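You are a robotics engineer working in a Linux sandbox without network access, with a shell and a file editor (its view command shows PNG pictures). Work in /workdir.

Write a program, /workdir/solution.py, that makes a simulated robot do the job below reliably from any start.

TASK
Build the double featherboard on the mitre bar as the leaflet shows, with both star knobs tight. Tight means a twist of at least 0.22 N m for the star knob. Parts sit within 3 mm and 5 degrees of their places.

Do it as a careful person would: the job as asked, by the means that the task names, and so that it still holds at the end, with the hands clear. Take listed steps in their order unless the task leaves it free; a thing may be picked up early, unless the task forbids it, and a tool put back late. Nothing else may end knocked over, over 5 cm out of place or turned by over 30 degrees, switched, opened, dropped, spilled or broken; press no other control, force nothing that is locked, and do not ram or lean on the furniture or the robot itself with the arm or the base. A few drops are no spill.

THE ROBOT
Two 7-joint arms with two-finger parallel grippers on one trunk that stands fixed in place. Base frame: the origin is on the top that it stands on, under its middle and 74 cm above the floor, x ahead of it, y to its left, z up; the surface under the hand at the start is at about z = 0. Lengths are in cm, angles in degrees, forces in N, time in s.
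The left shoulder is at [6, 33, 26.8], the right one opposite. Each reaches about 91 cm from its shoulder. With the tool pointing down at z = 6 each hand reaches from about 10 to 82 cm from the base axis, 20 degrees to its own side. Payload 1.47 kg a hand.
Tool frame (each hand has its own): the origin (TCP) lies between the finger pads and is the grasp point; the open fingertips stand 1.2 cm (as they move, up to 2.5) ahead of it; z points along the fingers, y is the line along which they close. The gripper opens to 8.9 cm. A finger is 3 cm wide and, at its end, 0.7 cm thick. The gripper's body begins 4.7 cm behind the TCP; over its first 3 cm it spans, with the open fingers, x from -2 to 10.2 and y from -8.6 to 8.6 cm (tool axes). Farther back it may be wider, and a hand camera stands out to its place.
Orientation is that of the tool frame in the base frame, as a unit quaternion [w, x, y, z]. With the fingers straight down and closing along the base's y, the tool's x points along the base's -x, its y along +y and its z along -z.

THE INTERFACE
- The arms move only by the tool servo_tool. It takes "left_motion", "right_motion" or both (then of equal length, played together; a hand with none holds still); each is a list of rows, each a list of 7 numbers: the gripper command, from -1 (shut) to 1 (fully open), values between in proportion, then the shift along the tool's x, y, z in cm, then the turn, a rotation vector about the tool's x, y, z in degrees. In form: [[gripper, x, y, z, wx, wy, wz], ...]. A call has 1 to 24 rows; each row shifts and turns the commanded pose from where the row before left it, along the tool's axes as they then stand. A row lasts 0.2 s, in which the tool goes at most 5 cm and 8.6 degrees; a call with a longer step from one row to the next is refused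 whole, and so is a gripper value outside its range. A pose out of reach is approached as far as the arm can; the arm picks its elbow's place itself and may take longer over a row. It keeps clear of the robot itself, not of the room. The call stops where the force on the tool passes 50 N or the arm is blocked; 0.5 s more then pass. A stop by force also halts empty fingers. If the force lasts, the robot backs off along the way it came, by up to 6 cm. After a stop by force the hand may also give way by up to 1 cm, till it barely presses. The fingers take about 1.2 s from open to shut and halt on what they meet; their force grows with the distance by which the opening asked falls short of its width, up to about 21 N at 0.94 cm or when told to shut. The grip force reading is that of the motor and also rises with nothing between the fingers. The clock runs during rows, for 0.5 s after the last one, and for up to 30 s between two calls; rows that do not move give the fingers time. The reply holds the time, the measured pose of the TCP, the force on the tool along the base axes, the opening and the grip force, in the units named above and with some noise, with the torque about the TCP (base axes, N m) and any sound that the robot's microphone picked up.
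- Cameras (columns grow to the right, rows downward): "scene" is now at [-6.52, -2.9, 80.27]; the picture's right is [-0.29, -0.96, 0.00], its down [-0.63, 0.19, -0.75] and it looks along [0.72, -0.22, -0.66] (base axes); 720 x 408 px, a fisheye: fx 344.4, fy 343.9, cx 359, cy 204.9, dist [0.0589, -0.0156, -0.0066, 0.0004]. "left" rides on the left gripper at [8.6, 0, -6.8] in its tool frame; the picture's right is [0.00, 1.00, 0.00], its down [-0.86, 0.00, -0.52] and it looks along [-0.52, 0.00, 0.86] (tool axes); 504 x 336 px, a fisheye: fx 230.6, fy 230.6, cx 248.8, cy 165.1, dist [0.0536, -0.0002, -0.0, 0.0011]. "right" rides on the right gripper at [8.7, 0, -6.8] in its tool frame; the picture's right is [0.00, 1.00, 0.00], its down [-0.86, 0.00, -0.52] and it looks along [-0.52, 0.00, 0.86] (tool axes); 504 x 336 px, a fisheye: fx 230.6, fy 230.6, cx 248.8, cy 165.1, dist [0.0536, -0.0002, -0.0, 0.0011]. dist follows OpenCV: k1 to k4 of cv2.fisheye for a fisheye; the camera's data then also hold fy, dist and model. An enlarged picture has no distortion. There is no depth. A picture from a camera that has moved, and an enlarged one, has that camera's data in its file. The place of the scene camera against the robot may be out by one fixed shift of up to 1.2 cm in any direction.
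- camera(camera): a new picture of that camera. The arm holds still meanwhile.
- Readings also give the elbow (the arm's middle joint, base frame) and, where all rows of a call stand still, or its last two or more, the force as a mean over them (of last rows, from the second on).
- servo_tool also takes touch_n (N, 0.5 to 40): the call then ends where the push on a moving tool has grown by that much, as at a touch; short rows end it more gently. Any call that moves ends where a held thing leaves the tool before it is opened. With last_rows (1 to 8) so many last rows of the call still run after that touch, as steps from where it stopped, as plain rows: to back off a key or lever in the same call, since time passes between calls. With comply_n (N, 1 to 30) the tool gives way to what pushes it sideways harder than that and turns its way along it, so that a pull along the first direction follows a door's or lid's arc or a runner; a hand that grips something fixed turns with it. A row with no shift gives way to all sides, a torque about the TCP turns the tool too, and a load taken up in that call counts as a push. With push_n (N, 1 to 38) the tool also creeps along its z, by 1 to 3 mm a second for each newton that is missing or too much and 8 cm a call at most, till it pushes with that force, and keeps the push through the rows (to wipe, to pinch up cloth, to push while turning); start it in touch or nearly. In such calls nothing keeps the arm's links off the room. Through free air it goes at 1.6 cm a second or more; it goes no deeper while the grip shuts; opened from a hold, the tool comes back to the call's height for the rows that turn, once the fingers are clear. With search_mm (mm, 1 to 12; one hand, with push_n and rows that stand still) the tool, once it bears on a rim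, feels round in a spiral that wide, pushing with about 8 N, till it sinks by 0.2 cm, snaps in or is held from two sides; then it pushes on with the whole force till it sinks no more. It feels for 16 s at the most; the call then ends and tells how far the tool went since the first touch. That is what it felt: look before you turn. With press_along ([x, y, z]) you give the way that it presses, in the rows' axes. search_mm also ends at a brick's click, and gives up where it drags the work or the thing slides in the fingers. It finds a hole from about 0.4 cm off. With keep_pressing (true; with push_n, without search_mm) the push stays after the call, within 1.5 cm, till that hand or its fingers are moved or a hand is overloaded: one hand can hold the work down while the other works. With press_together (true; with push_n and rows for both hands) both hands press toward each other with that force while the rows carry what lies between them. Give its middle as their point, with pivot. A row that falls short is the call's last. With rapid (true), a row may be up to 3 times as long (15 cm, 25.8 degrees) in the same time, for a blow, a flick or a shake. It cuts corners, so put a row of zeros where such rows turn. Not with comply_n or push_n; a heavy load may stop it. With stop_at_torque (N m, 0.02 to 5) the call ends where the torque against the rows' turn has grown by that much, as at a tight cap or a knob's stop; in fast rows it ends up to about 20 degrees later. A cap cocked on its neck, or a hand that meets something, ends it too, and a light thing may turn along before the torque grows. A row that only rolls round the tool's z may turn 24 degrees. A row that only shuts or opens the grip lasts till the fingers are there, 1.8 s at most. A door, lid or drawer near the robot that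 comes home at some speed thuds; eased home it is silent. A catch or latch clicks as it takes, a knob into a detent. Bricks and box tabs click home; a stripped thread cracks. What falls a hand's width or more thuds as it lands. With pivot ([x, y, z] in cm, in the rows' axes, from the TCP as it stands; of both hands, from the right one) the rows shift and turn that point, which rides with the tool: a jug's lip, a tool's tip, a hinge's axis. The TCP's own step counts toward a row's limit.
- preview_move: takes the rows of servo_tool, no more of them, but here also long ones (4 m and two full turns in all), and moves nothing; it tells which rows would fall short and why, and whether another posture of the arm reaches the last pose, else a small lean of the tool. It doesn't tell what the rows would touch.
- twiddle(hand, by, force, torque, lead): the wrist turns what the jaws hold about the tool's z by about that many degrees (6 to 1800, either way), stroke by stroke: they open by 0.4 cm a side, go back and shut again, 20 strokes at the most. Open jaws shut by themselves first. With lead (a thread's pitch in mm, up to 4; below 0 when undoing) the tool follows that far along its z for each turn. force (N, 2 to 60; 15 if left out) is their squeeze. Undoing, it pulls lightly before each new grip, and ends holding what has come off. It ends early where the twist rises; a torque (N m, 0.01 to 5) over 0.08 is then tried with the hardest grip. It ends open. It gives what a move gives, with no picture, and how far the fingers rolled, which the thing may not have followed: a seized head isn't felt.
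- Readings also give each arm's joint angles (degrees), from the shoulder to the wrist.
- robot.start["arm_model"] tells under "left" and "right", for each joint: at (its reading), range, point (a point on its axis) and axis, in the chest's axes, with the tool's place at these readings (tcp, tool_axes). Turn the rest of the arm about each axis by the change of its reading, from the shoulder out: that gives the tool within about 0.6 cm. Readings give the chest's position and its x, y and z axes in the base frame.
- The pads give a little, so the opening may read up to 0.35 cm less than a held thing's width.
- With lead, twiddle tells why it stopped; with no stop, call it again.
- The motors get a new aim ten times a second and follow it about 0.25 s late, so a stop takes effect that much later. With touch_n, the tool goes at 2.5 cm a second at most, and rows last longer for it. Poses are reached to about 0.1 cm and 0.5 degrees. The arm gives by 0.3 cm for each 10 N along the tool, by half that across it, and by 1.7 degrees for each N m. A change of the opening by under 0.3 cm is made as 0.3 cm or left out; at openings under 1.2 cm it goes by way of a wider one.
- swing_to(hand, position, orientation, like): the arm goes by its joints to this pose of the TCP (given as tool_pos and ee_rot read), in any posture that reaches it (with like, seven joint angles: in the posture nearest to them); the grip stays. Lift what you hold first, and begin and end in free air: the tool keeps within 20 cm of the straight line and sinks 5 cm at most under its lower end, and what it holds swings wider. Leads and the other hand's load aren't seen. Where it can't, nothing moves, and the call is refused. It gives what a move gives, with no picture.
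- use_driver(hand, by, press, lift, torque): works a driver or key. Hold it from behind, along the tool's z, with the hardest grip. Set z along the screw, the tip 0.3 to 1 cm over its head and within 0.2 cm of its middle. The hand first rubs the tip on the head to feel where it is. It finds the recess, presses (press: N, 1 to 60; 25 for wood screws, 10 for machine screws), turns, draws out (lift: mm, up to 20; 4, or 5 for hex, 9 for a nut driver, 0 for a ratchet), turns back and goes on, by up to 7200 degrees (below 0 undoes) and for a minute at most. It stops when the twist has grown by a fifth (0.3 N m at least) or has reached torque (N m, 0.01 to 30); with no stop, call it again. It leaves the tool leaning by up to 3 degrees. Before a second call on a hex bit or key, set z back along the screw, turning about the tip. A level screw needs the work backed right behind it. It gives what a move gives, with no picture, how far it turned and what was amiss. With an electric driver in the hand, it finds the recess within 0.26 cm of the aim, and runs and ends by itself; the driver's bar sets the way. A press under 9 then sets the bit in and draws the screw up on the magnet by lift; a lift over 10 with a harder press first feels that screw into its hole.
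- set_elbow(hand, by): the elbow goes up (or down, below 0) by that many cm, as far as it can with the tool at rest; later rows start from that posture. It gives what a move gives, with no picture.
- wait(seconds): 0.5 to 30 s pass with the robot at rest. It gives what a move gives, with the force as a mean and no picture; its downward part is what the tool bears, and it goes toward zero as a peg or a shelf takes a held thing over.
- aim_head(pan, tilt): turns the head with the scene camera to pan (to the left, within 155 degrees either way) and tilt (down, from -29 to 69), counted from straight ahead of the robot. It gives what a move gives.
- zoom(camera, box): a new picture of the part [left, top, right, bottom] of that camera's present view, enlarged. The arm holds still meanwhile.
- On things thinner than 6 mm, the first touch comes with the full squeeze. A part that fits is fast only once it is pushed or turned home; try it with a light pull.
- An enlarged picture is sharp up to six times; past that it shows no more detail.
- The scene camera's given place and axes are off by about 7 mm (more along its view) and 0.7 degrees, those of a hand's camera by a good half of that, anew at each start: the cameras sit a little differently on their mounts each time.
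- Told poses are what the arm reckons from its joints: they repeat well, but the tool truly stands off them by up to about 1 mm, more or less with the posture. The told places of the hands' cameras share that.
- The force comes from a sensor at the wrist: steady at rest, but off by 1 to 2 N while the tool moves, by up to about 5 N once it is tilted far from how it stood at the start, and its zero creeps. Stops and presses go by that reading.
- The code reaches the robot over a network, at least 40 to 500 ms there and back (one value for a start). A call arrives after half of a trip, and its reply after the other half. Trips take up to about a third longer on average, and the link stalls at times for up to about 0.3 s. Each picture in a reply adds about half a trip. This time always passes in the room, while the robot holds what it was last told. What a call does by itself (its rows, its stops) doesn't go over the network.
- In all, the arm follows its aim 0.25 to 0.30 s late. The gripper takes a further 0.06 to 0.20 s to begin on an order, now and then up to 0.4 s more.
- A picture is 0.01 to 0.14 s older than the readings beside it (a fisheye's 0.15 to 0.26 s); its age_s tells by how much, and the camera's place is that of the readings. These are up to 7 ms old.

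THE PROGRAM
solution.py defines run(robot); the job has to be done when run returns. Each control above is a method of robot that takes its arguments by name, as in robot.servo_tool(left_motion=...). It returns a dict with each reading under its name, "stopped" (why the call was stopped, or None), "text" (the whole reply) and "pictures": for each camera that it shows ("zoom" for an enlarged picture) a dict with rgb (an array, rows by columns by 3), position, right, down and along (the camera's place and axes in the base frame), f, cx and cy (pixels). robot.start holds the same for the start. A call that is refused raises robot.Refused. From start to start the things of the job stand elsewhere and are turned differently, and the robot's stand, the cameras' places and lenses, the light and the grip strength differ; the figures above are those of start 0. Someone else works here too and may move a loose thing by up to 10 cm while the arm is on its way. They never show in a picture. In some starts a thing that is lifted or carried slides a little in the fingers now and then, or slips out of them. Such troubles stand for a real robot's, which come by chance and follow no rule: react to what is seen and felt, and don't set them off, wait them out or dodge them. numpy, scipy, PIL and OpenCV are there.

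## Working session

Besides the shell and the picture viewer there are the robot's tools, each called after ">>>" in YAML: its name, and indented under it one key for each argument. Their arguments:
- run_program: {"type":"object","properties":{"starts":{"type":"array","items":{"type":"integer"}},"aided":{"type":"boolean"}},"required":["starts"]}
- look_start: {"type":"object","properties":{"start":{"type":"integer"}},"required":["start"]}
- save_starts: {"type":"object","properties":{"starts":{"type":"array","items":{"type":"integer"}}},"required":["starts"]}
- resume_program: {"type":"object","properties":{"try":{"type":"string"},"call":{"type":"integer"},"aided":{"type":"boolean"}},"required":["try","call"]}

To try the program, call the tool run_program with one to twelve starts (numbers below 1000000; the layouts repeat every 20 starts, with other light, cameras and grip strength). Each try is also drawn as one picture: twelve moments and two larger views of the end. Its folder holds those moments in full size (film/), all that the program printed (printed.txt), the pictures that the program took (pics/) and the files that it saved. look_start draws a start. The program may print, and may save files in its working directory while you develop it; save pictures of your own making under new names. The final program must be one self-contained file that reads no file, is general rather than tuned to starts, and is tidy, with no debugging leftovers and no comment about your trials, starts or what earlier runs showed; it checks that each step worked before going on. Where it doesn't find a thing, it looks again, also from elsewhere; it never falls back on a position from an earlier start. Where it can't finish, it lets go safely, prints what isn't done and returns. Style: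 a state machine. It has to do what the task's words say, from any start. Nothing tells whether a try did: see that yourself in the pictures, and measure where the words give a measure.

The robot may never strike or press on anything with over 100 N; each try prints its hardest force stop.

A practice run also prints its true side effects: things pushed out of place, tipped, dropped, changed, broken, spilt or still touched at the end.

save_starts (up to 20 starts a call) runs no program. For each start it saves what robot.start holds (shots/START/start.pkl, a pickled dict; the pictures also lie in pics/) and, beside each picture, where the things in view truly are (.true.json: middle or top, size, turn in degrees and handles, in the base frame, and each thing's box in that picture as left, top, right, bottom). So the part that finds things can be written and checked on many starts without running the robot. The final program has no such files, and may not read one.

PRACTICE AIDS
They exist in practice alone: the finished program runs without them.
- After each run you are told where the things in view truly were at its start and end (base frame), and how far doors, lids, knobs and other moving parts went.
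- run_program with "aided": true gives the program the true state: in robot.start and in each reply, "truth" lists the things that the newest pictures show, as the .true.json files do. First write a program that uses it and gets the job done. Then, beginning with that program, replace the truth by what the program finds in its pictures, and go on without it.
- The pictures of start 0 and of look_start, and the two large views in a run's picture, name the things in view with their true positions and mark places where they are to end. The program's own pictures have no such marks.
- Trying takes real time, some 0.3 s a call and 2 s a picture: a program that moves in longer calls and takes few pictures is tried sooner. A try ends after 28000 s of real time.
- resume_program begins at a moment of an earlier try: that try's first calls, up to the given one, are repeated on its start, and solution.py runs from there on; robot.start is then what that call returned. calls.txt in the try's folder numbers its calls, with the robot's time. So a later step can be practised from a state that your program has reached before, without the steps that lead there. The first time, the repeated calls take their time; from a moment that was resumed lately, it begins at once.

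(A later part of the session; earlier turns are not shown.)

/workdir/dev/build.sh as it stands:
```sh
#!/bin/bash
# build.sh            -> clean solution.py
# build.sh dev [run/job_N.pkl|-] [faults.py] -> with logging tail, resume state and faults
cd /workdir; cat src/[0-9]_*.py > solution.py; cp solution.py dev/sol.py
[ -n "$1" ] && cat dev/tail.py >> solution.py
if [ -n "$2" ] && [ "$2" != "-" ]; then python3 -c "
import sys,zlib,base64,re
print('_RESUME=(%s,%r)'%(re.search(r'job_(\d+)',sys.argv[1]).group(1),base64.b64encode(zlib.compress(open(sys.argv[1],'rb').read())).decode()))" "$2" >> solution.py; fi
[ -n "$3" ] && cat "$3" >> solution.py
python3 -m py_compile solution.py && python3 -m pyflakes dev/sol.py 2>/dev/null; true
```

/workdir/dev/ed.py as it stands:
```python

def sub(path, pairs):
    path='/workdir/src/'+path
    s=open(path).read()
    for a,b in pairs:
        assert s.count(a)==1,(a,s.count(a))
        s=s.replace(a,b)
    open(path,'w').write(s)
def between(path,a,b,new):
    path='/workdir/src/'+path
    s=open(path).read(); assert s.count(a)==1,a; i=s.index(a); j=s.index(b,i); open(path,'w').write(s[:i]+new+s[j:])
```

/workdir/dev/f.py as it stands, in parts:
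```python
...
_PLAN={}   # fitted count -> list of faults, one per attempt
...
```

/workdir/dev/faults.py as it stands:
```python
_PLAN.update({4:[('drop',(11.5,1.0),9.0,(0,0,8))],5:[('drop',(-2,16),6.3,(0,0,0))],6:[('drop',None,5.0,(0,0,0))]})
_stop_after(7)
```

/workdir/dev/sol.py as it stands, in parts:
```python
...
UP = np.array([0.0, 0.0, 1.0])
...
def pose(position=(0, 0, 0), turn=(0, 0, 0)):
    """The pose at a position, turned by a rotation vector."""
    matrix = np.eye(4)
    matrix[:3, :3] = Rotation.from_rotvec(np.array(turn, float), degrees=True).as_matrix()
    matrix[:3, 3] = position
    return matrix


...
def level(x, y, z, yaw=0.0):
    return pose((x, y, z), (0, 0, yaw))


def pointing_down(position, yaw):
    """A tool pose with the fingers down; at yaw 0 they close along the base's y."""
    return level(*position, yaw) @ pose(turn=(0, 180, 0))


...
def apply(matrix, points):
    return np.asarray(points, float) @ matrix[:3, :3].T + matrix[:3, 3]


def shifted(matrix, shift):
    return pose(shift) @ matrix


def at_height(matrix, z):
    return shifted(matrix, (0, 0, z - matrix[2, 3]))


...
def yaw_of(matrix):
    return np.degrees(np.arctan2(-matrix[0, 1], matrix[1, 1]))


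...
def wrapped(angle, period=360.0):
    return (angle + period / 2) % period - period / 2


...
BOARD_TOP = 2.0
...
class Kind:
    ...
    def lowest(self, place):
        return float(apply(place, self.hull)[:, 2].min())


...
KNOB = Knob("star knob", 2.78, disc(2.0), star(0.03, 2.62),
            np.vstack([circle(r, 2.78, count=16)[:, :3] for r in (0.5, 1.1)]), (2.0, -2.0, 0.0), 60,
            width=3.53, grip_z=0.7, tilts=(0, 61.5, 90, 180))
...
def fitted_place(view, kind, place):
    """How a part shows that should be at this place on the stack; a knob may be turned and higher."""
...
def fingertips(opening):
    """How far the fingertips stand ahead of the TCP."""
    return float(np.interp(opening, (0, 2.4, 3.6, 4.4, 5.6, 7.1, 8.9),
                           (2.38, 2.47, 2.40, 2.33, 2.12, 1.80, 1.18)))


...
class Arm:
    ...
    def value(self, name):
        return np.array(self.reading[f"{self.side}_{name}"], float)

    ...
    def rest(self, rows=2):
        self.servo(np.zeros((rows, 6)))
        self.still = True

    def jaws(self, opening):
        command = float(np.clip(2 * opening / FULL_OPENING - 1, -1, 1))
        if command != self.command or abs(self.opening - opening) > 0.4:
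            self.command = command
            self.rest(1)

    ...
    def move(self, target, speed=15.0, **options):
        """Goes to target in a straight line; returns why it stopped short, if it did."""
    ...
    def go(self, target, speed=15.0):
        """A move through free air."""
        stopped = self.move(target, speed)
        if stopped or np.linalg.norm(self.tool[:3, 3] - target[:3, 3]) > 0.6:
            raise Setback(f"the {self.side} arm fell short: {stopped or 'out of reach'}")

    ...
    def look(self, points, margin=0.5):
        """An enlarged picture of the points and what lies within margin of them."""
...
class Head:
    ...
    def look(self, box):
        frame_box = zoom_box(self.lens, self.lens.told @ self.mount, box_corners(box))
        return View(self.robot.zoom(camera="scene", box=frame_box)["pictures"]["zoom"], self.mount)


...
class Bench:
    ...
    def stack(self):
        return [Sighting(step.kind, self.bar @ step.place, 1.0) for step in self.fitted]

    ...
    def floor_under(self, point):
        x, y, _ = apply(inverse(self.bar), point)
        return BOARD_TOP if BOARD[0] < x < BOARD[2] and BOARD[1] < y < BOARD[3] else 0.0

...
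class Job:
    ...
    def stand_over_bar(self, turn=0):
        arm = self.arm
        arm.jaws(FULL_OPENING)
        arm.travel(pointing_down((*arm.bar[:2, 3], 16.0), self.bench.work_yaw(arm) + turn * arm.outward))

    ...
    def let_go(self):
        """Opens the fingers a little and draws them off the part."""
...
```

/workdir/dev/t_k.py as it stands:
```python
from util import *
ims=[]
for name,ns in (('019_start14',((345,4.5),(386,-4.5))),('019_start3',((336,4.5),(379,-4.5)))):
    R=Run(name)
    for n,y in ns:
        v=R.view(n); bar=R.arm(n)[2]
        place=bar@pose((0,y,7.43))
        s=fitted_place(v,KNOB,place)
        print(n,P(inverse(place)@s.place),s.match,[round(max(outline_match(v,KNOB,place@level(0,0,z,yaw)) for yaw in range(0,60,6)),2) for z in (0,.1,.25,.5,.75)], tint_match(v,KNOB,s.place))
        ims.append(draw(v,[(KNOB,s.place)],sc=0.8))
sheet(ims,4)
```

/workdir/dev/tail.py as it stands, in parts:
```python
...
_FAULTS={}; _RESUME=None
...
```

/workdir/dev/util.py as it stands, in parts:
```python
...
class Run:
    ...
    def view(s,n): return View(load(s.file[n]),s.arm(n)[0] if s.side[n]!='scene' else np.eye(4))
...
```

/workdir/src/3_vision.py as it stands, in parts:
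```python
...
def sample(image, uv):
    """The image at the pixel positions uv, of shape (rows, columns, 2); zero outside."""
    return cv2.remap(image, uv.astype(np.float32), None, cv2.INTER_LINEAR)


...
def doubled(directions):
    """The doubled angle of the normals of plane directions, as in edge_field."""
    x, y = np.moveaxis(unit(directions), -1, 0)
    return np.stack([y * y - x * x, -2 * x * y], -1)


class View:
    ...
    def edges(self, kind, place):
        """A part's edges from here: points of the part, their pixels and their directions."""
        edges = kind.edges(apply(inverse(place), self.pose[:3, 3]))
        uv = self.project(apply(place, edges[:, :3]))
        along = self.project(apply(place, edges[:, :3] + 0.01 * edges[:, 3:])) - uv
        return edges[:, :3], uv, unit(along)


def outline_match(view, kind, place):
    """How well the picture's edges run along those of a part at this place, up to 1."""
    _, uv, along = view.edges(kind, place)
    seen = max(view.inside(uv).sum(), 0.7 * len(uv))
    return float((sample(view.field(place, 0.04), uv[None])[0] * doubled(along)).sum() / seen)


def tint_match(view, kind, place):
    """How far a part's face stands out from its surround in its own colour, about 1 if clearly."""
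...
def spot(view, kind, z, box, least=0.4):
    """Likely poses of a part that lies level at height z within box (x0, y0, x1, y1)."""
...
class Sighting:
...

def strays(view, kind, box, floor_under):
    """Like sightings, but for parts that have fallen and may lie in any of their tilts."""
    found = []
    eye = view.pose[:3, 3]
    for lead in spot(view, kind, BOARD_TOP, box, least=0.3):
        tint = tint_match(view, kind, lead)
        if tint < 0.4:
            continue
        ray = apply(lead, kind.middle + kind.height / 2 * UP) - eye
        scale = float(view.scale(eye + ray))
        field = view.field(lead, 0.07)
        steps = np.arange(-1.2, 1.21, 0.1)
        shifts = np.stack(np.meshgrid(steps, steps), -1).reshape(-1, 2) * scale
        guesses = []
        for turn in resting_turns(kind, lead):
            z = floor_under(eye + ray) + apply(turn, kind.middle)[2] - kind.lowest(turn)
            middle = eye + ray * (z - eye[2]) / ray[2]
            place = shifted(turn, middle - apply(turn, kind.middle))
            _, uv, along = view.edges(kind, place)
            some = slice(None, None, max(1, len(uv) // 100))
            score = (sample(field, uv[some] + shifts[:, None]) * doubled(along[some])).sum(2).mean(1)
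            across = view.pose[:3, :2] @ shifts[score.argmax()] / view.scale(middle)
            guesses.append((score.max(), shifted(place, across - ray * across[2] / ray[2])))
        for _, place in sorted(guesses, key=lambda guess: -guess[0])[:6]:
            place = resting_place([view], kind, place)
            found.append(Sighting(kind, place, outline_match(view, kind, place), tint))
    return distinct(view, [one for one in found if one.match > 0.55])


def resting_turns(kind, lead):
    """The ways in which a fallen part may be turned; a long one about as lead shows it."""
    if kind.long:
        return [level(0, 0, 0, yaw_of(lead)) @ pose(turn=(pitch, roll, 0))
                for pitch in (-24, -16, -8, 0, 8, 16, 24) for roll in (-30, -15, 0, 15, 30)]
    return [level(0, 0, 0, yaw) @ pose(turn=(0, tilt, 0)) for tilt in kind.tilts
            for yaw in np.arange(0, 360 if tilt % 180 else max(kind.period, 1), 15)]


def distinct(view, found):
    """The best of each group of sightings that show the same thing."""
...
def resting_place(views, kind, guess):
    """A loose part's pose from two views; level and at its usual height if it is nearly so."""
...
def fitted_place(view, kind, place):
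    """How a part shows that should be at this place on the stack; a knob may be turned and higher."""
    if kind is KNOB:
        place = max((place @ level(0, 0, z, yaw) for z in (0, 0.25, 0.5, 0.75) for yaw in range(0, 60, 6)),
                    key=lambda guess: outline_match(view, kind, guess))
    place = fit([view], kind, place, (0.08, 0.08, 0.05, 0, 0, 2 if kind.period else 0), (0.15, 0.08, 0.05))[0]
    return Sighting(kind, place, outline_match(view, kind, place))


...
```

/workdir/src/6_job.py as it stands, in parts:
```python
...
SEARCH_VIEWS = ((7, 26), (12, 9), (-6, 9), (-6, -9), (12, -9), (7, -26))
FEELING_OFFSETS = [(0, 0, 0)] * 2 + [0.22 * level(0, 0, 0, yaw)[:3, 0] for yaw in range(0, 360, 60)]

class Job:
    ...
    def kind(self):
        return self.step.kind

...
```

View /workdir/pics/a.png

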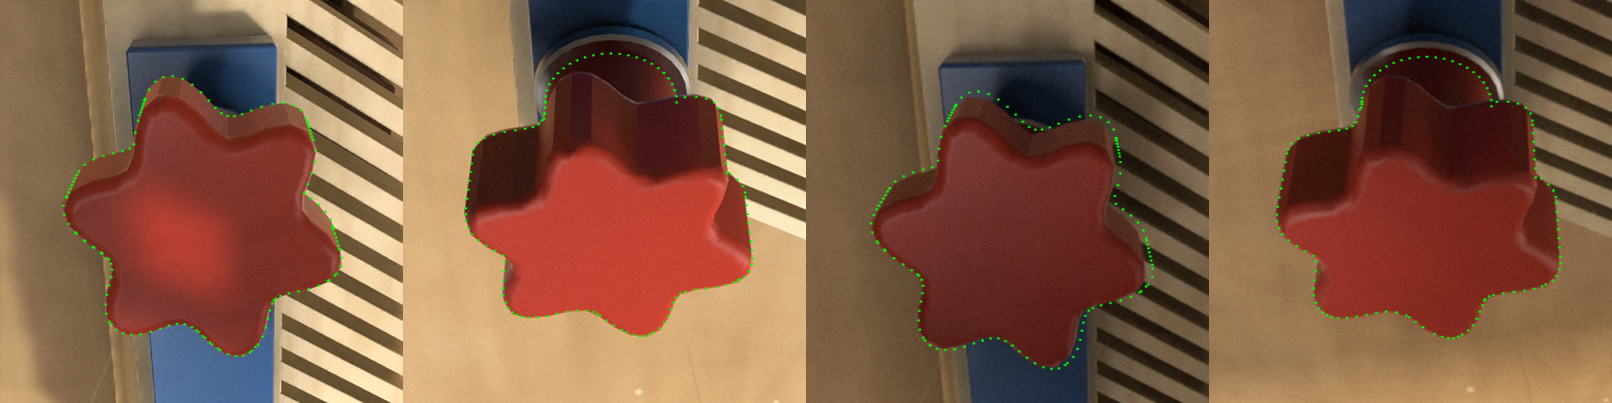

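```bash
cd /workdir/dev && cat > e.py <<'E'
from ed import *
between('3_vision.py','def strays(view','def resting_turns','''def aligned(view, kind, place, reach):
    """The part shifted level, by up to about reach, to where its edges match best."""
    middle = apply(place, kind.middle)
    ray, scale = middle - view.pose[:3, 3], float(view.scale(middle))
    steps = np.linspace(-reach, reach, 25)
    shifts = np.stack(np.meshgrid(steps, steps), -1).reshape(-1, 2)
    _, uv, along = view.edges(kind, place)
    some = slice(None, None, max(1, len(uv) // 100))
    field = sample(view.field(place, max(reach / 17, 0.03)), uv[some] + scale * shifts[:, None])
    scores = (field * doubled(along[some])).sum(2).mean(1)
    across = view.pose[:3, :2] @ shifts[scores.argmax()]
    return Sighting(kind, shifted(place, across - ray * across[2] / ray[2]), scores.max())


def strays(view, kind, box, floor_under):
    """Like sightings, but for parts that have fallen and may lie in any of their tilts."""
    found = []
    eye = view.pose[:3, 3]
    for lead in spot(view, kind, BOARD_TOP, box, least=0.3):
        tint = tint_match(view, kind, lead)
        if tint < 0.4:
            continue
        ray = apply(lead, kind.middle + kind.height / 2 * UP) - eye
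        guesses = []
        for turn in resting_turns(kind, lead):
            z = floor_under(eye + ray) + apply(turn, kind.middle)[2] - kind.lowest(turn)
            middle = eye + ray * (z - eye[2]) / ray[2]
            guesses.append(aligned(view, kind, shifted(turn, middle - apply(turn, kind.middle)), 1.2))
        for guess in sorted(guesses, key=lambda guess: -guess.match)[:6]:
            place = resting_place([view], kind, guess.place)
            found.append(Sighting(kind, place, outline_match(view, kind, place), tint))
    return distinct(view, [one for one in found if one.match > 0.55])


''')
sub('3_vision.py',[('''        place = max((place @ level(0, 0, z, yaw) for z in (0, 0.25, 0.5, 0.75) for yaw in range(0, 60, 6)),
                    key=lambda guess: outline_match(view, kind, guess))
''','''        guesses = [aligned(view, kind, place @ level(0, 0, z, yaw), 0.25)
                   for z in (0, 0.25, 0.5, 0.75) for yaw in range(0, 60, 5)]
        place = max(guesses, key=lambda guess: guess.match).place
''')])
sub('6_job.py',[('''[0.22 * level(0, 0, 0, yaw)[:3, 0] for yaw in range(0, 360, 60)]''','''[0.2 * level(0, 0, 0, yaw)[:3, 1] for yaw in (0, 180, 60, 240, 120, 300)]''')])
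E
python3 e.py && ./build.sh dev && time python3 t_k.py; cat t_match.py | head -30
```

```text
345 [-0.055 -0.051  0.007  0.     0.    16.347] 0.8595288394747601 [0.6, 0.66, 0.54, 0.31, 0.24] 1.265566349029541
386 [ 0.013 -0.056  0.063  0.     0.    14.465] 0.8421363816072288 [0.51, 0.75, 0.34, 0.14, 0.15] 1.4901924133300781
336 [-0.098 -0.187 -0.017  0.     0.    18.218] 0.8170845357083945 [0.29, 0.35, 0.5, 0.41, 0.27] 1.073728322982788
379 [ 0.024 -0.026 -0.008  0.     0.    13.657] 0.8077718388069837 [0.77, 0.51, 0.22, 0.16, 0.16] 1.3945326805114746
from util import *
import sol
r=Run(sys.argv[1])
steps=leaflet_steps()
for sl in (0,0.03,0.045):
    sol.SLACK=sl
    out=[]
    for n,th in r.notes('verify'):
        v=r.view(n); bar=r.arm(n)[2]
        res=[]
        for s in steps:
            pl=bar@s.place
            uv=v.project(apply(pl,s.kind.hull))
            if v.inside(uv).mean()>0.8 and np.ptp(uv,axis=0).max()>200:
                res.append('%s %.2f'%(s.kind.name[:6],fitted_place(v,s.kind,pl).match))
        out.append('#%d '%n+','.join(res))
    print(sl,' | '.join(out))
    kinds=[l.split('choose ')[1].strip() for l in open(r.R+'log.txt') if '> choose' in l]
    K={k.name:k for k in (WALNUT,MAPLE,STRAP,SPACER,WASHER,KNOB)}
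    print('   near',['%.2f'%outline_match(r.view(n),K[k],th[1]) for (n,th),k in zip(r.notes('resting'),kinds)])
real	0m3.318s
user	0m3.457s
sys	0m0.056s
```

```bash
cd /workdir/dev && cat > f_torque.py <<'E'
def _test(j):
    for a in j.arms: a.reading=j.robot.start; a.aim=a.tool
    arm=j.arms[1]; j.arm=arm
    for y in (4.5,-4.5):
        place=arm.bar@pose((0,y,7.43))
        j.stand_over_bar()
        knob=fitted_place(arm.look(apply(place,KNOB.hull),0.8),KNOB,place).place
        yaw=yaw_of(arm.aim)+wrapped(yaw_of(knob)+90-yaw_of(arm.aim),60)
        tool=pointing_down((*knob[:2,3],place[2,3]+KNOB.grip_z+fingertips(KNOB.width)),yaw)
        arm.jaws(KNOB.width+1.2); arm.go(at_height(tool,16)); arm.move(tool,2.0,touch_n=4.0); arm.jaws(0); arm.rest(4)
        y0=yaw_of(arm.tool); out=[]
        for i in range(12):
            arm.move(arm.aim@pose(turn=(0,0,1.5)),1); arm.rest(3)
            out.append('%.1f:%.2f'%(wrapped(y0-yaw_of(arm.tool)),arm.value('wrist_torque')[2]))
            if abs(arm.value('wrist_torque')[2])>0.45: break
        _print(y,'w',arm.opening,' '.join(out))
        j.let_go(); j.stand_over_bar()
        k2=fitted_place(arm.look(apply(place,KNOB.hull),0.8),KNOB,place).place
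        _print('yaw before/after',round(yaw_of(knob),1),round(yaw_of(k2),1))
    return j.finish
_FAULTS['choose']=_test
E
cd ..; ls runs/019_start14/job_*; dev/build.sh dev runs/019_start14/job_346.pkl dev/f_torque.py
```

```text
runs/019_start14/job_113.pkl
runs/019_start14/job_144.pkl
runs/019_start14/job_181.pkl
runs/019_start14/job_209.pkl
runs/019_start14/job_266.pkl
runs/019_start14/job_297.pkl
runs/019_start14/job_346.pkl
runs/019_start14/job_47.pkl
runs/019_start14/job_82.pkl
```

>>> resume_program:
  try: "runs/019_start14"
  call: 388
  aided: true

```text
start 14: the program ran to its end; ended at 1088 s after 61 calls; force stops 0; side effects: none; picture: runs/020_start14/film.png
truly, at the start (base frame, cm): walnut comb middle [41.7, 11.3, 2.8], turned -86.0 degrees; maple comb middle [41.7, -37.8, 2.8], turned -93.0 degrees; clamp strap middle [40.5, -13.0, 3.2], turned -90.0 degrees; spacer middle [31.5, 7.0, 3.1], turned -90.0 degrees; thick washer middle [25.0, 7.0, 3.3], turned -90.0 degrees; spacer middle [31.5, 13.0, 3.1], turned -90.0 degrees; thick washer middle [25.0, 13.0, 3.3], turned -90.0 degrees; star knob middle [29.5, -33.0, 3.4], turned -90.0 degrees; star knob middle [29.5, -40.5, 3.4], turned -90.0 degrees; featherboard kit board middle [34.5, -13.0, 1.8], turned -90.0 degrees; mitre bar middle [28.5, -13.0, 6.1], turned -90.0 degrees; featherboard leaflet middle [63.4, -14.9, 13.3], turned -92.0 degrees
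truly, at the end (base frame, cm): walnut comb middle [29.7, -13.9, 3.7], turned -91.0 degrees; maple comb middle [29.7, -13.8, 7.5], turned -91.0 degrees; clamp strap middle [28.5, -13.0, 8.7], turned -91.0 degrees; spacer middle [28.5, -17.5, 5.6], turned -91.0 degrees; thick washer middle [28.5, -17.4, 9.2], turned -91.0 degrees; spacer middle [28.6, -8.5, 5.6], turned -91.0 degrees; thick washer middle [28.5, -8.6, 9.2], turned -90.0 degrees; star knob middle [28.6, -8.5, 10.8], turned 99.0 degrees; star knob middle [28.4, -17.5, 10.8], turned 92.0 degrees; mitre bar middle [28.5, -13.0, 6.1], turned -91.0 degrees; featherboard kit board middle [34.5, -13.0, 1.8], turned -90.0 degrees; featherboard leaflet middle [63.4, -14.9, 13.3], turned -92.0 degrees
4.5 w 3.52 1.1:0.17 2.6:0.32 4.1:0.34 5.7:0.38 6.7:0.37 8.7:0.50
yaw before/after 16.2 8.6
-4.5 w 3.55 0.7:0.33 2.3:0.34 3.6:0.35 5.0:0.37 6.5:0.40 8.0:0.40 9.4:0.44 10.8:0.45 12.4:0.52
yaw before/after 13.1 1.5
the featherboard is built
max left elbow y 26.32
```

```bash
cd /workdir; cd dev; cat > faults.py <<'E'
_PLAN.update({7:[('bias',(0.5,0.0)),('bias',(0.0,0.3))],8:[('fall',(-0.7,0.3))]})
E
cat flib.py faults.py > f.py; cd ..; dev/build.sh dev runs/013_start0/job_311.pkl dev/f.py
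```

```text
(no output)
```

>>> resume_program:
  try: "runs/013_start0"
  call: 311
  aided: true

```text
start 0: the program ran to its end; ended at 1140 s after 236 calls; force stops 0; side effects: none; picture: runs/021_start0/film.png
truly, at the start (base frame, cm): walnut comb middle [41.7, 26.3, 2.8], turned -86.0 degrees; maple comb middle [41.7, -22.8, 2.8], turned -93.0 degrees; clamp strap middle [40.5, 2.0, 3.2], turned -90.0 degrees; spacer middle [31.5, 22.0, 3.1], turned -90.0 degrees; thick washer middle [25.0, 22.0, 3.3], turned -90.0 degrees; spacer middle [31.5, 28.0, 3.1], turned -90.0 degrees; thick washer middle [25.0, 28.0, 3.3], turned -90.0 degrees; star knob middle [29.5, -18.0, 3.4], turned -90.0 degrees; star knob middle [29.5, -25.5, 3.4], turned -90.0 degrees; mitre bar middle [28.5, 2.0, 6.1], turned -90.0 degrees; featherboard kit board middle [34.5, 2.0, 1.8], turned -90.0 degrees; featherboard leaflet middle [63.6, 7.9, 13.3], turned -88.0 degrees
truly, at the end (base frame, cm): walnut comb middle [29.7, 1.1, 3.7], turned -89.0 degrees; maple comb middle [29.7, 1.1, 7.5], turned -89.0 degrees; clamp strap middle [28.5, 1.9, 8.7], turned -89.0 degrees; thick washer middle [28.5, -2.6, 9.2], turned -92.0 degrees; thick washer middle [28.4, 6.5, 9.2], turned -115.0 degrees; star knob middle [28.4, 6.4, 10.8], turned 106.0 degrees; star knob middle [28.6, -2.6, 10.8], turned -15.0 degrees; mitre bar middle [28.5, 1.9, 6.1], turned -89.0 degrees; featherboard kit board middle [34.5, 2.0, 1.8], turned -90.0 degrees; featherboard leaflet middle [63.6, 7.9, 13.3], turned -88.0 degrees
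the star knob slipped in the fingers or out of them
the star knob has to be stood up
the right arm cannot swing there: it found no way there; nothing moved
the star knob has to be stood up
the featherboard is built
max left elbow y 36.5
```

```bash
cd /workdir && cut -c1-190 runs/021_start0/log.txt | grep -v "studs"; grep -n "twiddle" runs/021_start0/trace.txt | cut -c1-420
```

```text
#311 > choose star knob
#317 > approach 
  #321 loose  [star k<29.40 -17.96 2.00|0.0 0.0 0.1> m0.96 t1.00]
  #325 resting <29.40 -17.96 2.00|0.0 0.0 0.1> [0.96 0.70]
#325 > grasp 
  #329 held <-0.01 -0.00 3.12|-0.1 0.1 90.0> <-0.12 -0.04 3.06|-1.1 0.0 89.8> 0.82 star k ref
#329 > carry 
#334 > enter 
  #334 FORCED [bias [0.50 0.00]]
  #336 held <-0.01 -0.04 3.12|-1.1 0.0 89.8> <-0.03 -0.04 3.13|-0.6 0.3 89.8> 0.82 star k 
  #338 sunk 10.16 seat 9.43 True [0.00 0.30 0.60]
#338 > start_thread 
#351 > miss 
#352 > enter 
  #352 FORCED [bias [0.00 0.30]]
  #354 held <-0.03 -0.04 3.13|-0.6 0.3 89.8> <-0.03 -0.04 3.14|-0.6 0.3 89.8> 0.79 star k 
  #357 sunk 10.15 seat 9.43 True [0.20 0.20 0.50]
#357 > start_thread 
#370 > miss 
#371 > enter 
  #373 held <-0.03 -0.04 3.14|-0.6 0.3 89.8> <-0.02 -0.04 3.13|-0.6 0.3 89.7> 0.83 star k 
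  #376 sunk 10.17 seat 9.43 True [0.20 0.30 0.40]
#376 > start_thread 
#389 > miss 
#390 > enter 
  #392 held <-0.02 -0.04 3.13|-0.6 0.3 89.7> <-0.02 -0.04 3.13|-0.7 0.3 89.6> 0.82 star k 
  #395 sunk 10.19 seat 9.43 True [0.50 3.70 -2.40]
#395 > start_thread 
#405 > tighten 
  #410 tight 1749.00
#410 > verify 
  #418 verify <-0.05 0.02 0.03|0.0 0.0 15.9> 0.87 absent: [0.00]
#418 star knob fitted
#419 > choose star knob
#419 > approach 
  #423 loose  [star k<29.39 -25.48 1.97|0.0 0.0 0.1> m0.95 t1.06]
  #427 resting <29.39 -25.47 2.00|0.0 0.0 -0.0> [0.94 0.75]
#427 > grasp 
  #431 held <0.02 0.01 3.10|0.1 -0.1 90.3> <-0.07 -0.03 3.06|0.0 0.3 89.9> 0.82 star k ref
#431 > carry 
#436 > enter 
  #436 FORCED [fall [-0.70 0.30]]
#441 the star knob slipped in the fingers or out of them
#441 > recover 
#442 > verify 
  #447 verify <0.14 0.30 0.02|0.0 0.0 39.6> 0.22 absent: []
#447 > survey 
  #453 loose  [star k<20.46 2.62 1.98|0.0 0.0 50.9> m0.90 t1.33]
  #453 loose  [star k<20.48 2.62 1.98|0.0 0.0 51.1> m0.89 t1.33]
#453 > choose star knob
#457 > approach 
  #461 loose  [star k<20.49 2.37 1.99|0.0 0.0 51.1> m0.56 t1.30]
  #461 resting <21.04 2.66 4.56|-0.1 1.1 -51.0> [0.91]
  #461 resting <20.56 2.50 2.00|0.0 0.0 45.3> [0.52]
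  #461 resting <22.28 2.15 2.73|-86.7 6.0 141.2> [0.54]
  #461 resting <20.90 2.59 4.76|-1.5 2.3 2.3> [0.62]
  #461 resting <20.66 3.94 3.04|40.1 51.7 -66.9> [0.46]
  #461 resting <21.60 1.49 3.07|-64.4 41.1 105.8> [0.46]
  #461 resting <21.04 2.66 4.56|-0.1 1.1 -51.0> [0.91]
  #461 resting <22.27 2.14 2.76|-86.5 6.3 141.2> [0.54]
  #461 resting <21.44 3.83 2.81|63.3 30.7 -108.0> [0.51]
  #461 resting <21.04 2.62 4.56|-1.0 1.0 8.3> [0.90]
  #461 resting <20.66 3.94 3.05|40.2 51.7 -66.8> [0.46]
  #461 resting <21.93 2.76 2.72|86.4 -0.5 -156.1> [0.30]
  #461 resting <21.04 2.66 4.56|-0.1 1.1 -51.0> [0.91]
  #461 resting <20.56 2.50 2.00|0.0 0.0 45.3> [0.52]
  #461 resting <22.26 2.15 2.80|-87.2 9.6 142.7> [0.48]
  #461 resting <21.50 3.83 2.81|64.7 29.9 -107.8> [0.53]
  #461 resting <19.07 2.86 3.82|9.5 89.9 -12.3> [0.41]
  #461 resting <20.88 2.59 4.74|-1.4 1.9 2.3> [0.61]
  #461 resting <21.05 2.66 4.55|-0.2 1.2 -51.0> [0.91]
  #461 resting <20.53 2.49 2.00|0.0 0.0 46.6> [0.55]
  #461 resting <22.25 2.14 2.79|-86.8 12.0 143.4> [0.44]
  #461 resting <20.65 3.94 3.05|40.1 51.7 -66.9> [0.46]
  #461 resting <20.86 2.61 4.68|-1.0 1.0 2.2> [0.57]
  #461 resting <19.07 2.92 3.80|10.5 90.4 -12.4> [0.38]
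  #461 loose {'fallen': True} [star k<21.04 2.66 4.56|-0.1 1.1 -51.0> m0.91 t1.20]
  #461 grasp_for <20.13 3.37 4.82|6.8 -19.2 38.6> 5.13
  #466 resting <20.92 2.68 4.84|1.2 0.3 -50.7> [0.90 0.68]
#466 > grasp 
  #466 grasp_for <20.03 3.37 4.85|6.9 -19.2 38.9> 5.13
#469 the star knob has to be stood up
#469 > set_down 
  #469 rest_for <21.27 16.37 5.45|-78.7 21.2 131.0>
#471 the right arm cannot swing there: it found no way there; nothing moved
#471 > recover 
#472 > set_down 
  #472 rest_for <21.27 16.37 5.45|-78.7 21.2 131.0>
#479 > choose star knob
#485 > approach 
  #485 grasp_for <23.35 17.63 5.74|26.0 -7.1 147.3> 5.13
  #489 loose  []
  #489 resting <21.67 15.74 3.77|-17.4 87.3 17.9> [0.91]
  #489 resting <21.67 15.75 3.77|-17.1 87.7 17.6> [0.90]
  #489 resting <22.60 16.28 4.83|1.1 1.8 1.4> [0.29]
  #489 resting <22.52 16.10 4.71|-0.1 -0.0 -17.3> [0.33]
  #489 resting <22.58 15.88 2.55|84.5 11.7 -143.0> [0.34]
  #489 resting <22.68 16.07 4.86|0.2 -2.6 -28.5> [0.44]
  #489 loose {'fallen': True} [star k<21.67 15.74 3.77|-17.4 87.3 17.9> m0.91 t1.39]
  #489 grasp_for <24.01 16.72 5.20|27.4 -5.5 155.3> 4.43
  #494 resting <21.67 15.75 3.77|-17.5 89.2 17.4> [0.86 0.92]
#494 > grasp 
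  #494 grasp_for <24.01 16.71 5.16|27.4 -5.4 155.6> 4.43
#497 the star knob has to be stood up
#497 > set_down 
  #497 rest_for <22.92 18.01 4.88|32.4 56.0 -53.9>
#505 > choose star knob
#505 > approach 
  #505 grasp_for <22.27 16.78 5.16|-2.0 -8.8 -90.0> 5.13
  #509 loose  [star k<22.40 17.12 1.99|0.0 0.0 2.2> m0.94 t1.41]
  #509 resting <22.40 17.12 2.00|0.0 0.0 2.2> [0.94]
  #509 resting <22.42 17.49 5.12|1.3 0.9 -2.6> [0.75]
  #509 resting <23.16 18.51 3.04|58.4 38.9 -108.8> [0.63]
  #509 resting <23.66 18.62 2.84|71.6 30.3 -117.2> [0.47]
  #509 resting <21.15 18.33 2.91|23.3 58.5 -42.7> [0.33]
  #509 resting <22.42 17.34 4.78|0.5 -0.8 -13.7> [0.41]
  #509 resting <22.40 17.12 2.00|0.0 0.0 2.2> [0.94]
  #509 resting <22.41 17.50 5.10|1.3 0.3 -2.1> [0.76]
  #509 resting <23.29 18.49 2.94|61.2 33.4 -109.2> [0.57]
  #509 resting <23.66 18.57 2.92|70.1 30.4 -118.6> [0.47]
  #509 resting <21.17 18.34 2.92|24.2 58.2 -42.5> [0.36]
  #509 resting <21.74 15.87 3.65|-48.0 84.0 46.9> [0.28]
  #509 resting <22.40 17.12 2.00|0.0 0.0 2.2> [0.94]
  #509 resting <22.41 17.51 5.11|1.8 0.1 -1.9> [0.76]
  #509 resting <23.16 18.51 3.05|58.5 38.9 -108.8> [0.63]
  #509 resting <23.64 18.59 2.75|70.6 30.2 -118.7> [0.44]
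  #509 resting <21.49 15.86 3.86|-43.8 86.0 49.3> [0.39]
  #509 resting <21.13 17.84 3.03|0.1 57.5 -0.7> [0.40]
  #509 resting <22.64 17.99 4.73|-1.7 0.9 -1.4> [0.43]
  #509 resting <23.15 18.51 3.06|58.3 39.0 -108.8> [0.63]
  #509 resting <23.64 18.50 2.85|70.4 30.4 -119.8> [0.41]
  #509 resting <21.12 18.67 2.78|22.6 60.2 -41.8> [0.23]
  #509 resting <21.43 17.97 2.84|7.5 62.5 -12.2> [0.39]
  #509 resting <22.51 17.69 2.00|0.0 0.0 1.1> [0.43]
  #509 loose {'fallen': True} [star k<22.40 17.12 1.99|0.0 0.0 2.2> m0.94 t1.41]
  #514 resting <22.38 17.13 2.00|0.0 0.0 2.2> [0.94 0.84]
#514 > grasp 
  #518 held <-0.05 0.01 3.09|0.1 0.1 -90.1> <-0.13 0.07 3.08|0.2 0.9 -89.7> 0.79 star k ref
#518 > carry 
#521 > enter 
  #523 held <-0.05 0.07 3.09|0.2 0.9 -89.7> <-0.04 0.07 3.07|0.7 0.6 -89.3> 0.83 star k 
  #525 sunk 10.12 seat 9.43 True [0.60 0.30 0.20]
#525 > start_thread 
#533 > tighten 
  #538 tight 1748.00
#538 > verify 
  #544 verify <-0.00 -0.05 0.04|0.0 0.0 14.6> 0.87 absent: []
#544 star knob fitted
#544 > finish 
#546 the featherboard is built
#546 max left elbow y 36.5
106:409 twiddle right 714.8 [28.38, 6.45, 12.73] F [0.5, 0.5, -0.1] T [-0.06, 0.09, 0.01] w 5.21 e -14.51 j4 124.9 j7 113.9 g 0.0  ['fingers rolled: 890.0', 'strokes: 6']
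107:410 twiddle right 786.9 [28.47, 6.41, 12.36] F [0.2, 0.6, -0.2] T [-0.08, 0.06, -0.01] w 5.21 e -18.39 j4 127.2 j7 44.5 g 0.0 the twist at the wrist rose to the torque asked for ['fingers rolled: 859.0', 'strokes: 7']
252:537 twiddle left 1059.7 [28.46, -2.56, 12.78] F [-0.1, -0.2, -0.1] T [0.04, -0.04, -0.01] w 5.21 e 28.81 j4 135.8 j7 -153.6 g 0.1  ['fingers rolled: 950.0', 'strokes: 6']
253:538 twiddle left 1130.3 [28.43, -2.54, 12.4] F [-0.5, -0.5, 0.1] T [0.08, -0.09, -0.01] w 5.21 e 28.61 j4 135.2 j7 -17.4 g 0.0 the twist at the wrist rose to the torque asked for ['fingers rolled: 798.0', 'strokes: 7']
```

View /workdir/runs/021_start0/film.png

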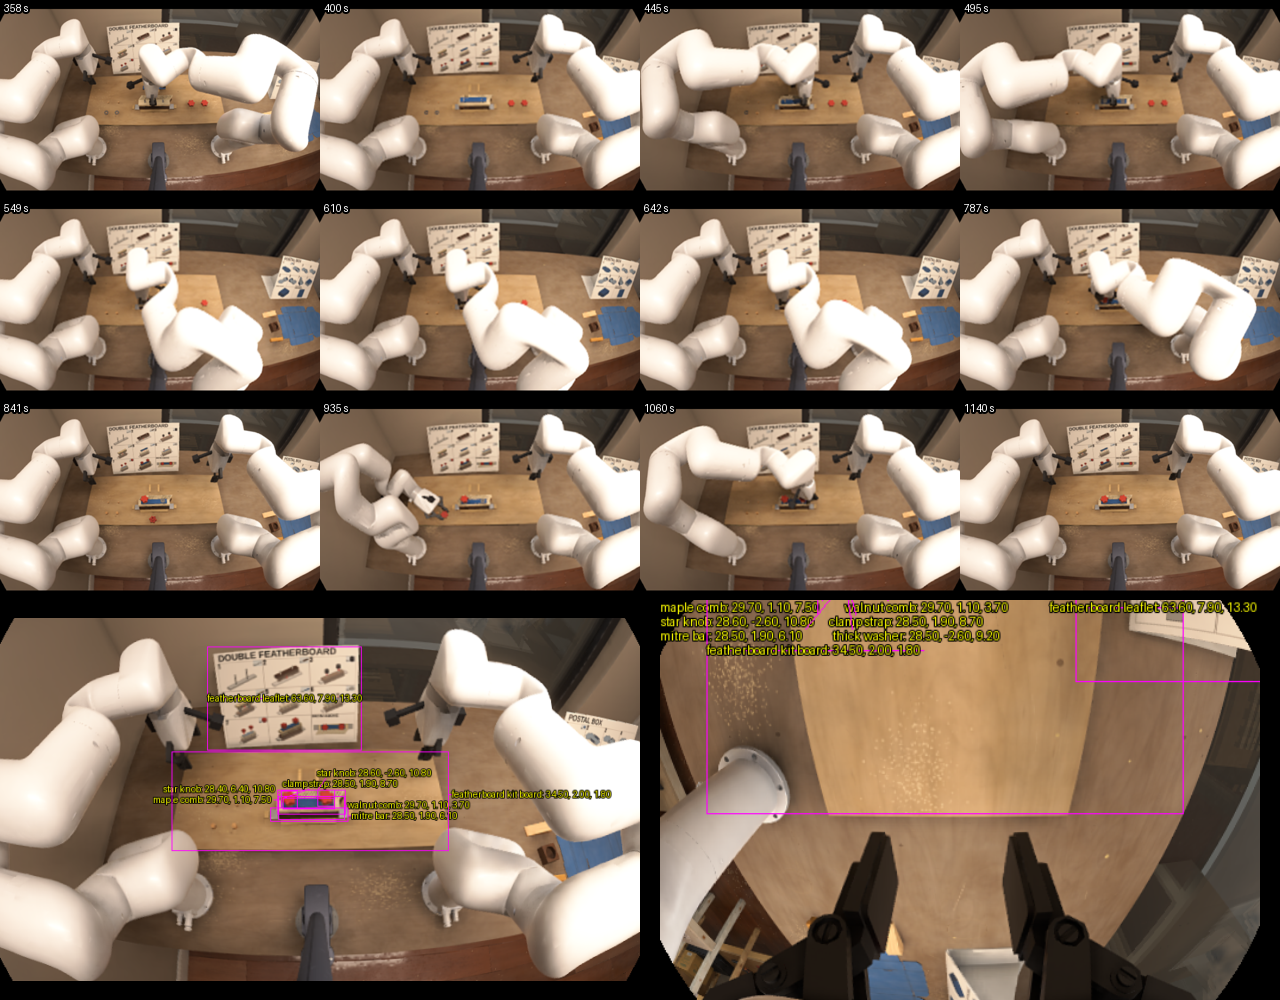

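```bash
cd /workdir; dev/build.sh dev
```

```text
(no output)
```

>>> run_program:
  starts: [101,102,104,105,106,108]
  aided: false

```text
start 101: the program ran to its end; ended at 867 s after 371 calls; force stops 0; side effects: none; picture: runs/022_start101/film.png
truly, at the start (base frame, cm): walnut comb middle [41.8, 21.3, 2.8], turned -86.0 degrees; maple comb middle [41.7, -27.9, 2.8], turned -93.0 degrees; clamp strap middle [40.5, -3.0, 3.2], turned -90.0 degrees; spacer middle [31.5, 17.0, 3.1], turned -90.0 degrees; thick washer middle [25.0, 17.0, 3.3], turned -90.0 degrees; spacer middle [31.5, 23.0, 3.1], turned -90.0 degrees; thick washer middle [25.0, 23.0, 3.3], turned -90.0 degrees; star knob middle [29.5, -23.0, 3.4], turned -90.0 degrees; star knob middle [29.5, -30.5, 3.4], turned -90.0 degrees; mitre bar middle [28.5, -3.0, 6.1], turned -90.0 degrees; featherboard kit board middle [34.5, -3.0, 1.8], turned -90.0 degrees; featherboard leaflet middle [64.1, 7.0, 13.3], turned -91.0 degrees
truly, at the end (base frame, cm): walnut comb middle [29.7, -3.7, 3.7], turned -89.0 degrees; maple comb middle [29.7, -3.7, 7.5], turned -89.0 degrees; clamp strap middle [28.4, -2.9, 8.7], turned -89.0 degrees; spacer middle [28.5, -7.4, 5.6], turned -89.0 degrees; thick washer middle [28.6, -7.5, 9.2], turned -90.0 degrees; spacer middle [28.4, 1.6, 5.6], turned -90.0 degrees; thick washer middle [28.4, 1.5, 9.2], turned -72.0 degrees; star knob middle [28.4, 1.5, 10.8], turned 106.0 degrees; star knob middle [28.6, -7.5, 10.8], turned 103.0 degrees; mitre bar middle [28.5, -3.0, 6.1], turned -89.0 degrees; featherboard kit board middle [34.5, -3.0, 1.8], turned -90.0 degrees; featherboard leaflet middle [64.1, 7.0, 13.3], turned -91.0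 degrees
the featherboard is built
max left elbow y 32.99

start 102: the program ran to its end; ended at 1027 s after 419 calls; force stops 0; side effects: none; picture: runs/022_start102/film.png
truly, at the start (base frame, cm): walnut comb middle [41.8, 21.3, 2.8], turned -86.0 degrees; maple comb middle [41.7, -27.9, 2.8], turned -93.0 degrees; clamp strap middle [40.5, -3.0, 3.2], turned -90.0 degrees; spacer middle [31.5, 17.0, 3.1], turned -90.0 degrees; thick washer middle [25.0, 17.0, 3.3], turned -90.0 degrees; spacer middle [31.5, 23.0, 3.1], turned -90.0 degrees; thick washer middle [25.0, 23.0, 3.3], turned -90.0 degrees; star knob middle [29.5, -23.0, 3.4], turned -90.0 degrees; star knob middle [29.5, -30.5, 3.4], turned -90.0 degrees; mitre bar middle [28.5, -3.0, 6.1], turned -90.0 degrees; featherboard kit board middle [34.5, -3.0, 1.8], turned -90.0 degrees; featherboard leaflet middle [62.9, -11.4, 13.3], turned -91.0 degrees
truly, at the end (base frame, cm): walnut comb middle [29.7, -3.8, 3.7], turned -89.0 degrees; maple comb middle [29.6, -3.7, 7.5], turned -89.0 degrees; clamp strap middle [28.4, -2.9, 8.7], turned -89.0 degrees; spacer middle [28.5, -7.5, 5.6], turned -89.0 degrees; thick washer middle [28.5, -7.4, 9.2], turned -89.0 degrees; spacer middle [28.4, 1.5, 5.6], turned -89.0 degrees; thick washer middle [28.4, 1.5, 9.2], turned -85.0 degrees; star knob middle [28.6, -7.4, 10.8], turned 104.0 degrees; star knob middle [28.4, 1.6, 10.8], turned 108.0 degrees; mitre bar middle [28.5, -2.9, 6.1], turned -89.0 degrees; featherboard kit board middle [34.5, -3.0, 1.8], turned -90.0 degrees; featherboard leaflet middle [62.9, -11.4, 13.3], turned -91.0 degrees
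the walnut comb slipped in the fingers or out of them
the walnut comb does not lie as it seemed
the star knob does not lie as it seemed
the star knob has moved
the star knob has moved
the featherboard is built
max left elbow y 33.01

start 104: the program ran to its end; ended at 837 s after 372 calls; force stops 0; side effects: none; picture: runs/022_start104/film.png
truly, at the start (base frame, cm): walnut comb middle [41.7, 21.3, 2.8], turned -86.0 degrees; maple comb middle [41.7, -27.8, 2.8], turned -93.0 degrees; clamp strap middle [40.5, -3.0, 3.2], turned -90.0 degrees; spacer middle [31.5, 17.0, 3.1], turned -90.0 degrees; thick washer middle [25.0, 17.0, 3.3], turned -90.0 degrees; spacer middle [31.5, 23.0, 3.1], turned -90.0 degrees; thick washer middle [25.0, 23.0, 3.3], turned -90.0 degrees; star knob middle [29.5, -23.0, 3.4], turned -90.0 degrees; star knob middle [29.5, -30.5, 3.4], turned -90.0 degrees; featherboard leaflet middle [62.9, -2.6, 13.3], turned -91.0 degrees; featherboard kit board middle [34.5, -3.0, 1.8], turned -90.0 degrees; mitre bar middle [28.5, -3.0, 6.1], turned -90.0 degrees
truly, at the end (base frame, cm): walnut comb middle [29.6, -3.9, 3.7], turned -89.0 degrees; maple comb middle [29.6, -3.9, 7.5], turned -90.0 degrees; clamp strap middle [28.4, -3.1, 8.7], turned -90.0 degrees; spacer middle [28.5, -7.6, 5.6], turned -78.0 degrees; thick washer middle [28.5, -7.6, 9.2], turned -88.0 degrees; spacer middle [28.4, 1.3, 5.6], turned -90.0 degrees; thick washer middle [28.4, 1.4, 9.2], turned -65.0 degrees; star knob middle [28.4, 1.4, 10.8], turned 106.0 degrees; star knob middle [28.5, -7.6, 10.8], turned 104.0 degrees; mitre bar middle [28.5, -3.1, 6.1], turned -89.0 degrees; featherboard kit board middle [34.5, -3.0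, 1.8], turned -90.0 degrees; featherboard leaflet middle [62.9, -2.6, 13.3], turned -91.0 degrees
the featherboard is built
max left elbow y 33.32

start 105: the program ran to its end; ended at 863 s after 384 calls; force stops 0; side effects: none; picture: runs/022_start105/film.png
truly, at the start (base frame, cm): walnut comb middle [41.8, 26.3, 2.8], turned -86.0 degrees; maple comb middle [41.7, -22.9, 2.8], turned -93.0 degrees; clamp strap middle [40.5, 2.0, 3.2], turned -90.0 degrees; spacer middle [31.5, 22.0, 3.1], turned -90.0 degrees; thick washer middle [25.0, 22.0, 3.3], turned -90.0 degrees; spacer middle [31.5, 28.0, 3.1], turned -90.0 degrees; thick washer middle [25.0, 28.0, 3.3], turned -90.0 degrees; star knob middle [29.5, -18.0, 3.4], turned -90.0 degrees; star knob middle [29.5, -25.5, 3.4], turned -90.0 degrees; featherboard leaflet middle [63.5, 0.5, 13.3], turned -92.0 degrees; featherboard kit board middle [34.5, 2.0, 1.8], turned -90.0 degrees; mitre bar middle [28.5, 2.0, 6.1], turned -90.0 degrees
truly, at the end (base frame, cm): walnut comb middle [29.7, 1.2, 3.7], turned -89.0 degrees; maple comb middle [29.7, 1.2, 7.5], turned -89.0 degrees; clamp strap middle [28.4, 1.9, 8.7], turned -89.0 degrees; spacer middle [28.5, -2.6, 5.6], turned -89.0 degrees; thick washer middle [28.6, -2.6, 9.2], turned -89.0 degrees; spacer middle [28.4, 6.5, 5.6], turned -89.0 degrees; thick washer middle [28.4, 6.4, 9.2], turned -107.0 degrees; star knob middle [28.4, 6.4, 10.8], turned 107.0 degrees; star knob middle [28.6, -2.6, 10.8], turned 103.0 degrees; mitre bar middle [28.5, 1.9, 6.1], turned -89.0 degrees; featherboard kit board middle [34.5, 2.0, 1.8], turned -90.0 degrees; featherboard leaflet middle [63.5, 0.5, 13.3], turned -92.0 degrees
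the thick washer does not lie as it seemed
the featherboard is built
max left elbow y 32.87

start 106: the program ran to its end; ended at 889 s after 386 calls; force stops 0; side effects: none; picture: runs/022_start106/film.png
truly, at the start (base frame, cm): walnut comb middle [41.8, 21.3, 2.8], turned -86.0 degrees; maple comb middle [41.7, -27.9, 2.8], turned -93.0 degrees; clamp strap middle [40.5, -3.0, 3.2], turned -90.0 degrees; spacer middle [31.5, 17.0, 3.1], turned -90.0 degrees; thick washer middle [25.0, 17.0, 3.3], turned -90.0 degrees; spacer middle [31.5, 23.0, 3.1], turned -90.0 degrees; thick washer middle [25.0, 23.0, 3.3], turned -90.0 degrees; star knob middle [29.5, -23.0, 3.4], turned -90.0 degrees; star knob middle [29.5, -30.5, 3.4], turned -90.0 degrees; mitre bar middle [28.5, -3.0, 6.1], turned -90.0 degrees; featherboard kit board middle [34.5, -3.0, 1.8], turned -90.0 degrees; featherboard leaflet middle [63.3, 4.0, 13.3], turned -93.0 degrees
truly, at the end (base frame, cm): walnut comb middle [29.7, -3.7, 3.7], turned -89.0 degrees; maple comb middle [29.7, -3.7, 7.5], turned -89.0 degrees; clamp strap middle [28.4, -2.9, 8.7], turned -89.0 degrees; spacer middle [28.5, -7.4, 5.6], turned -89.0 degrees; thick washer middle [28.6, -7.5, 9.2], turned -86.0 degrees; spacer middle [28.4, 1.6, 5.6], turned -75.0 degrees; thick washer middle [28.4, 1.5, 9.2], turned -89.0 degrees; star knob middle [28.4, 1.5, 10.8], turned 106.0 degrees; star knob middle [28.6, -7.5, 10.8], turned 104.0 degrees; mitre bar middle [28.5, -3.0, 6.1], turned -89.0 degrees; featherboard kit board middle [34.5, -3.0, 1.8], turned -90.0 degrees; featherboard leaflet middle [63.3, 4.0, 13.3], turned -93.0 degrees
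the maple comb does not lie as it seemed
the maple comb has moved
the featherboard is built
max left elbow y 33.1

start 108: the program ran to its end; ended at 799 s after 373 calls; force stops 0; side effects: none; picture: runs/022_start108/film.png
truly, at the start (base frame, cm): walnut comb middle [41.7, 16.3, 2.8], turned -86.0 degrees; maple comb middle [41.7, -32.8, 2.8], turned -93.0 degrees; clamp strap middle [40.5, -8.0, 3.2], turned -90.0 degrees; spacer middle [31.5, 12.0, 3.1], turned -90.0 degrees; thick washer middle [25.0, 12.0, 3.3], turned -90.0 degrees; spacer middle [31.5, 18.0, 3.1], turned -90.0 degrees; thick washer middle [25.0, 18.0, 3.3], turned -90.0 degrees; star knob middle [29.5, -28.0, 3.4], turned -90.0 degrees; star knob middle [29.5, -35.5, 3.4], turned -90.0 degrees; featherboard leaflet middle [63.1, -6.7, 13.3], turned -86.0 degrees; featherboard kit board middle [34.5, -8.0, 1.8], turned -90.0 degrees; mitre bar middle [28.5, -8.0, 6.1], turned -90.0 degrees
truly, at the end (base frame, cm): walnut comb middle [29.7, -8.7, 3.7], turned -89.0 degrees; maple comb middle [29.7, -8.6, 7.5], turned -89.0 degrees; clamp strap middle [28.4, -7.9, 8.7], turned -89.0 degrees; spacer middle [28.6, -12.4, 5.6], turned -89.0 degrees; thick washer middle [28.5, -12.4, 9.2], turned -93.0 degrees; spacer middle [28.4, -3.4, 5.6], turned -89.0 degrees; thick washer middle [28.4, -3.5, 9.2], turned -95.0 degrees; star knob middle [28.4, -3.4, 10.8], turned 106.0 degrees; star knob middle [28.6, -12.4, 10.8], turned 103.0 degrees; mitre bar middle [28.5, -7.9, 6.1], turned -89.0 degrees; featherboard kit board middle [34.5, -8.0, 1.8], turned -90.0 degrees; featherboard leaflet middle [63.1, -6.7, 13.3], turned -86.0 degrees
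the featherboard is built
max left elbow y 32.49
```

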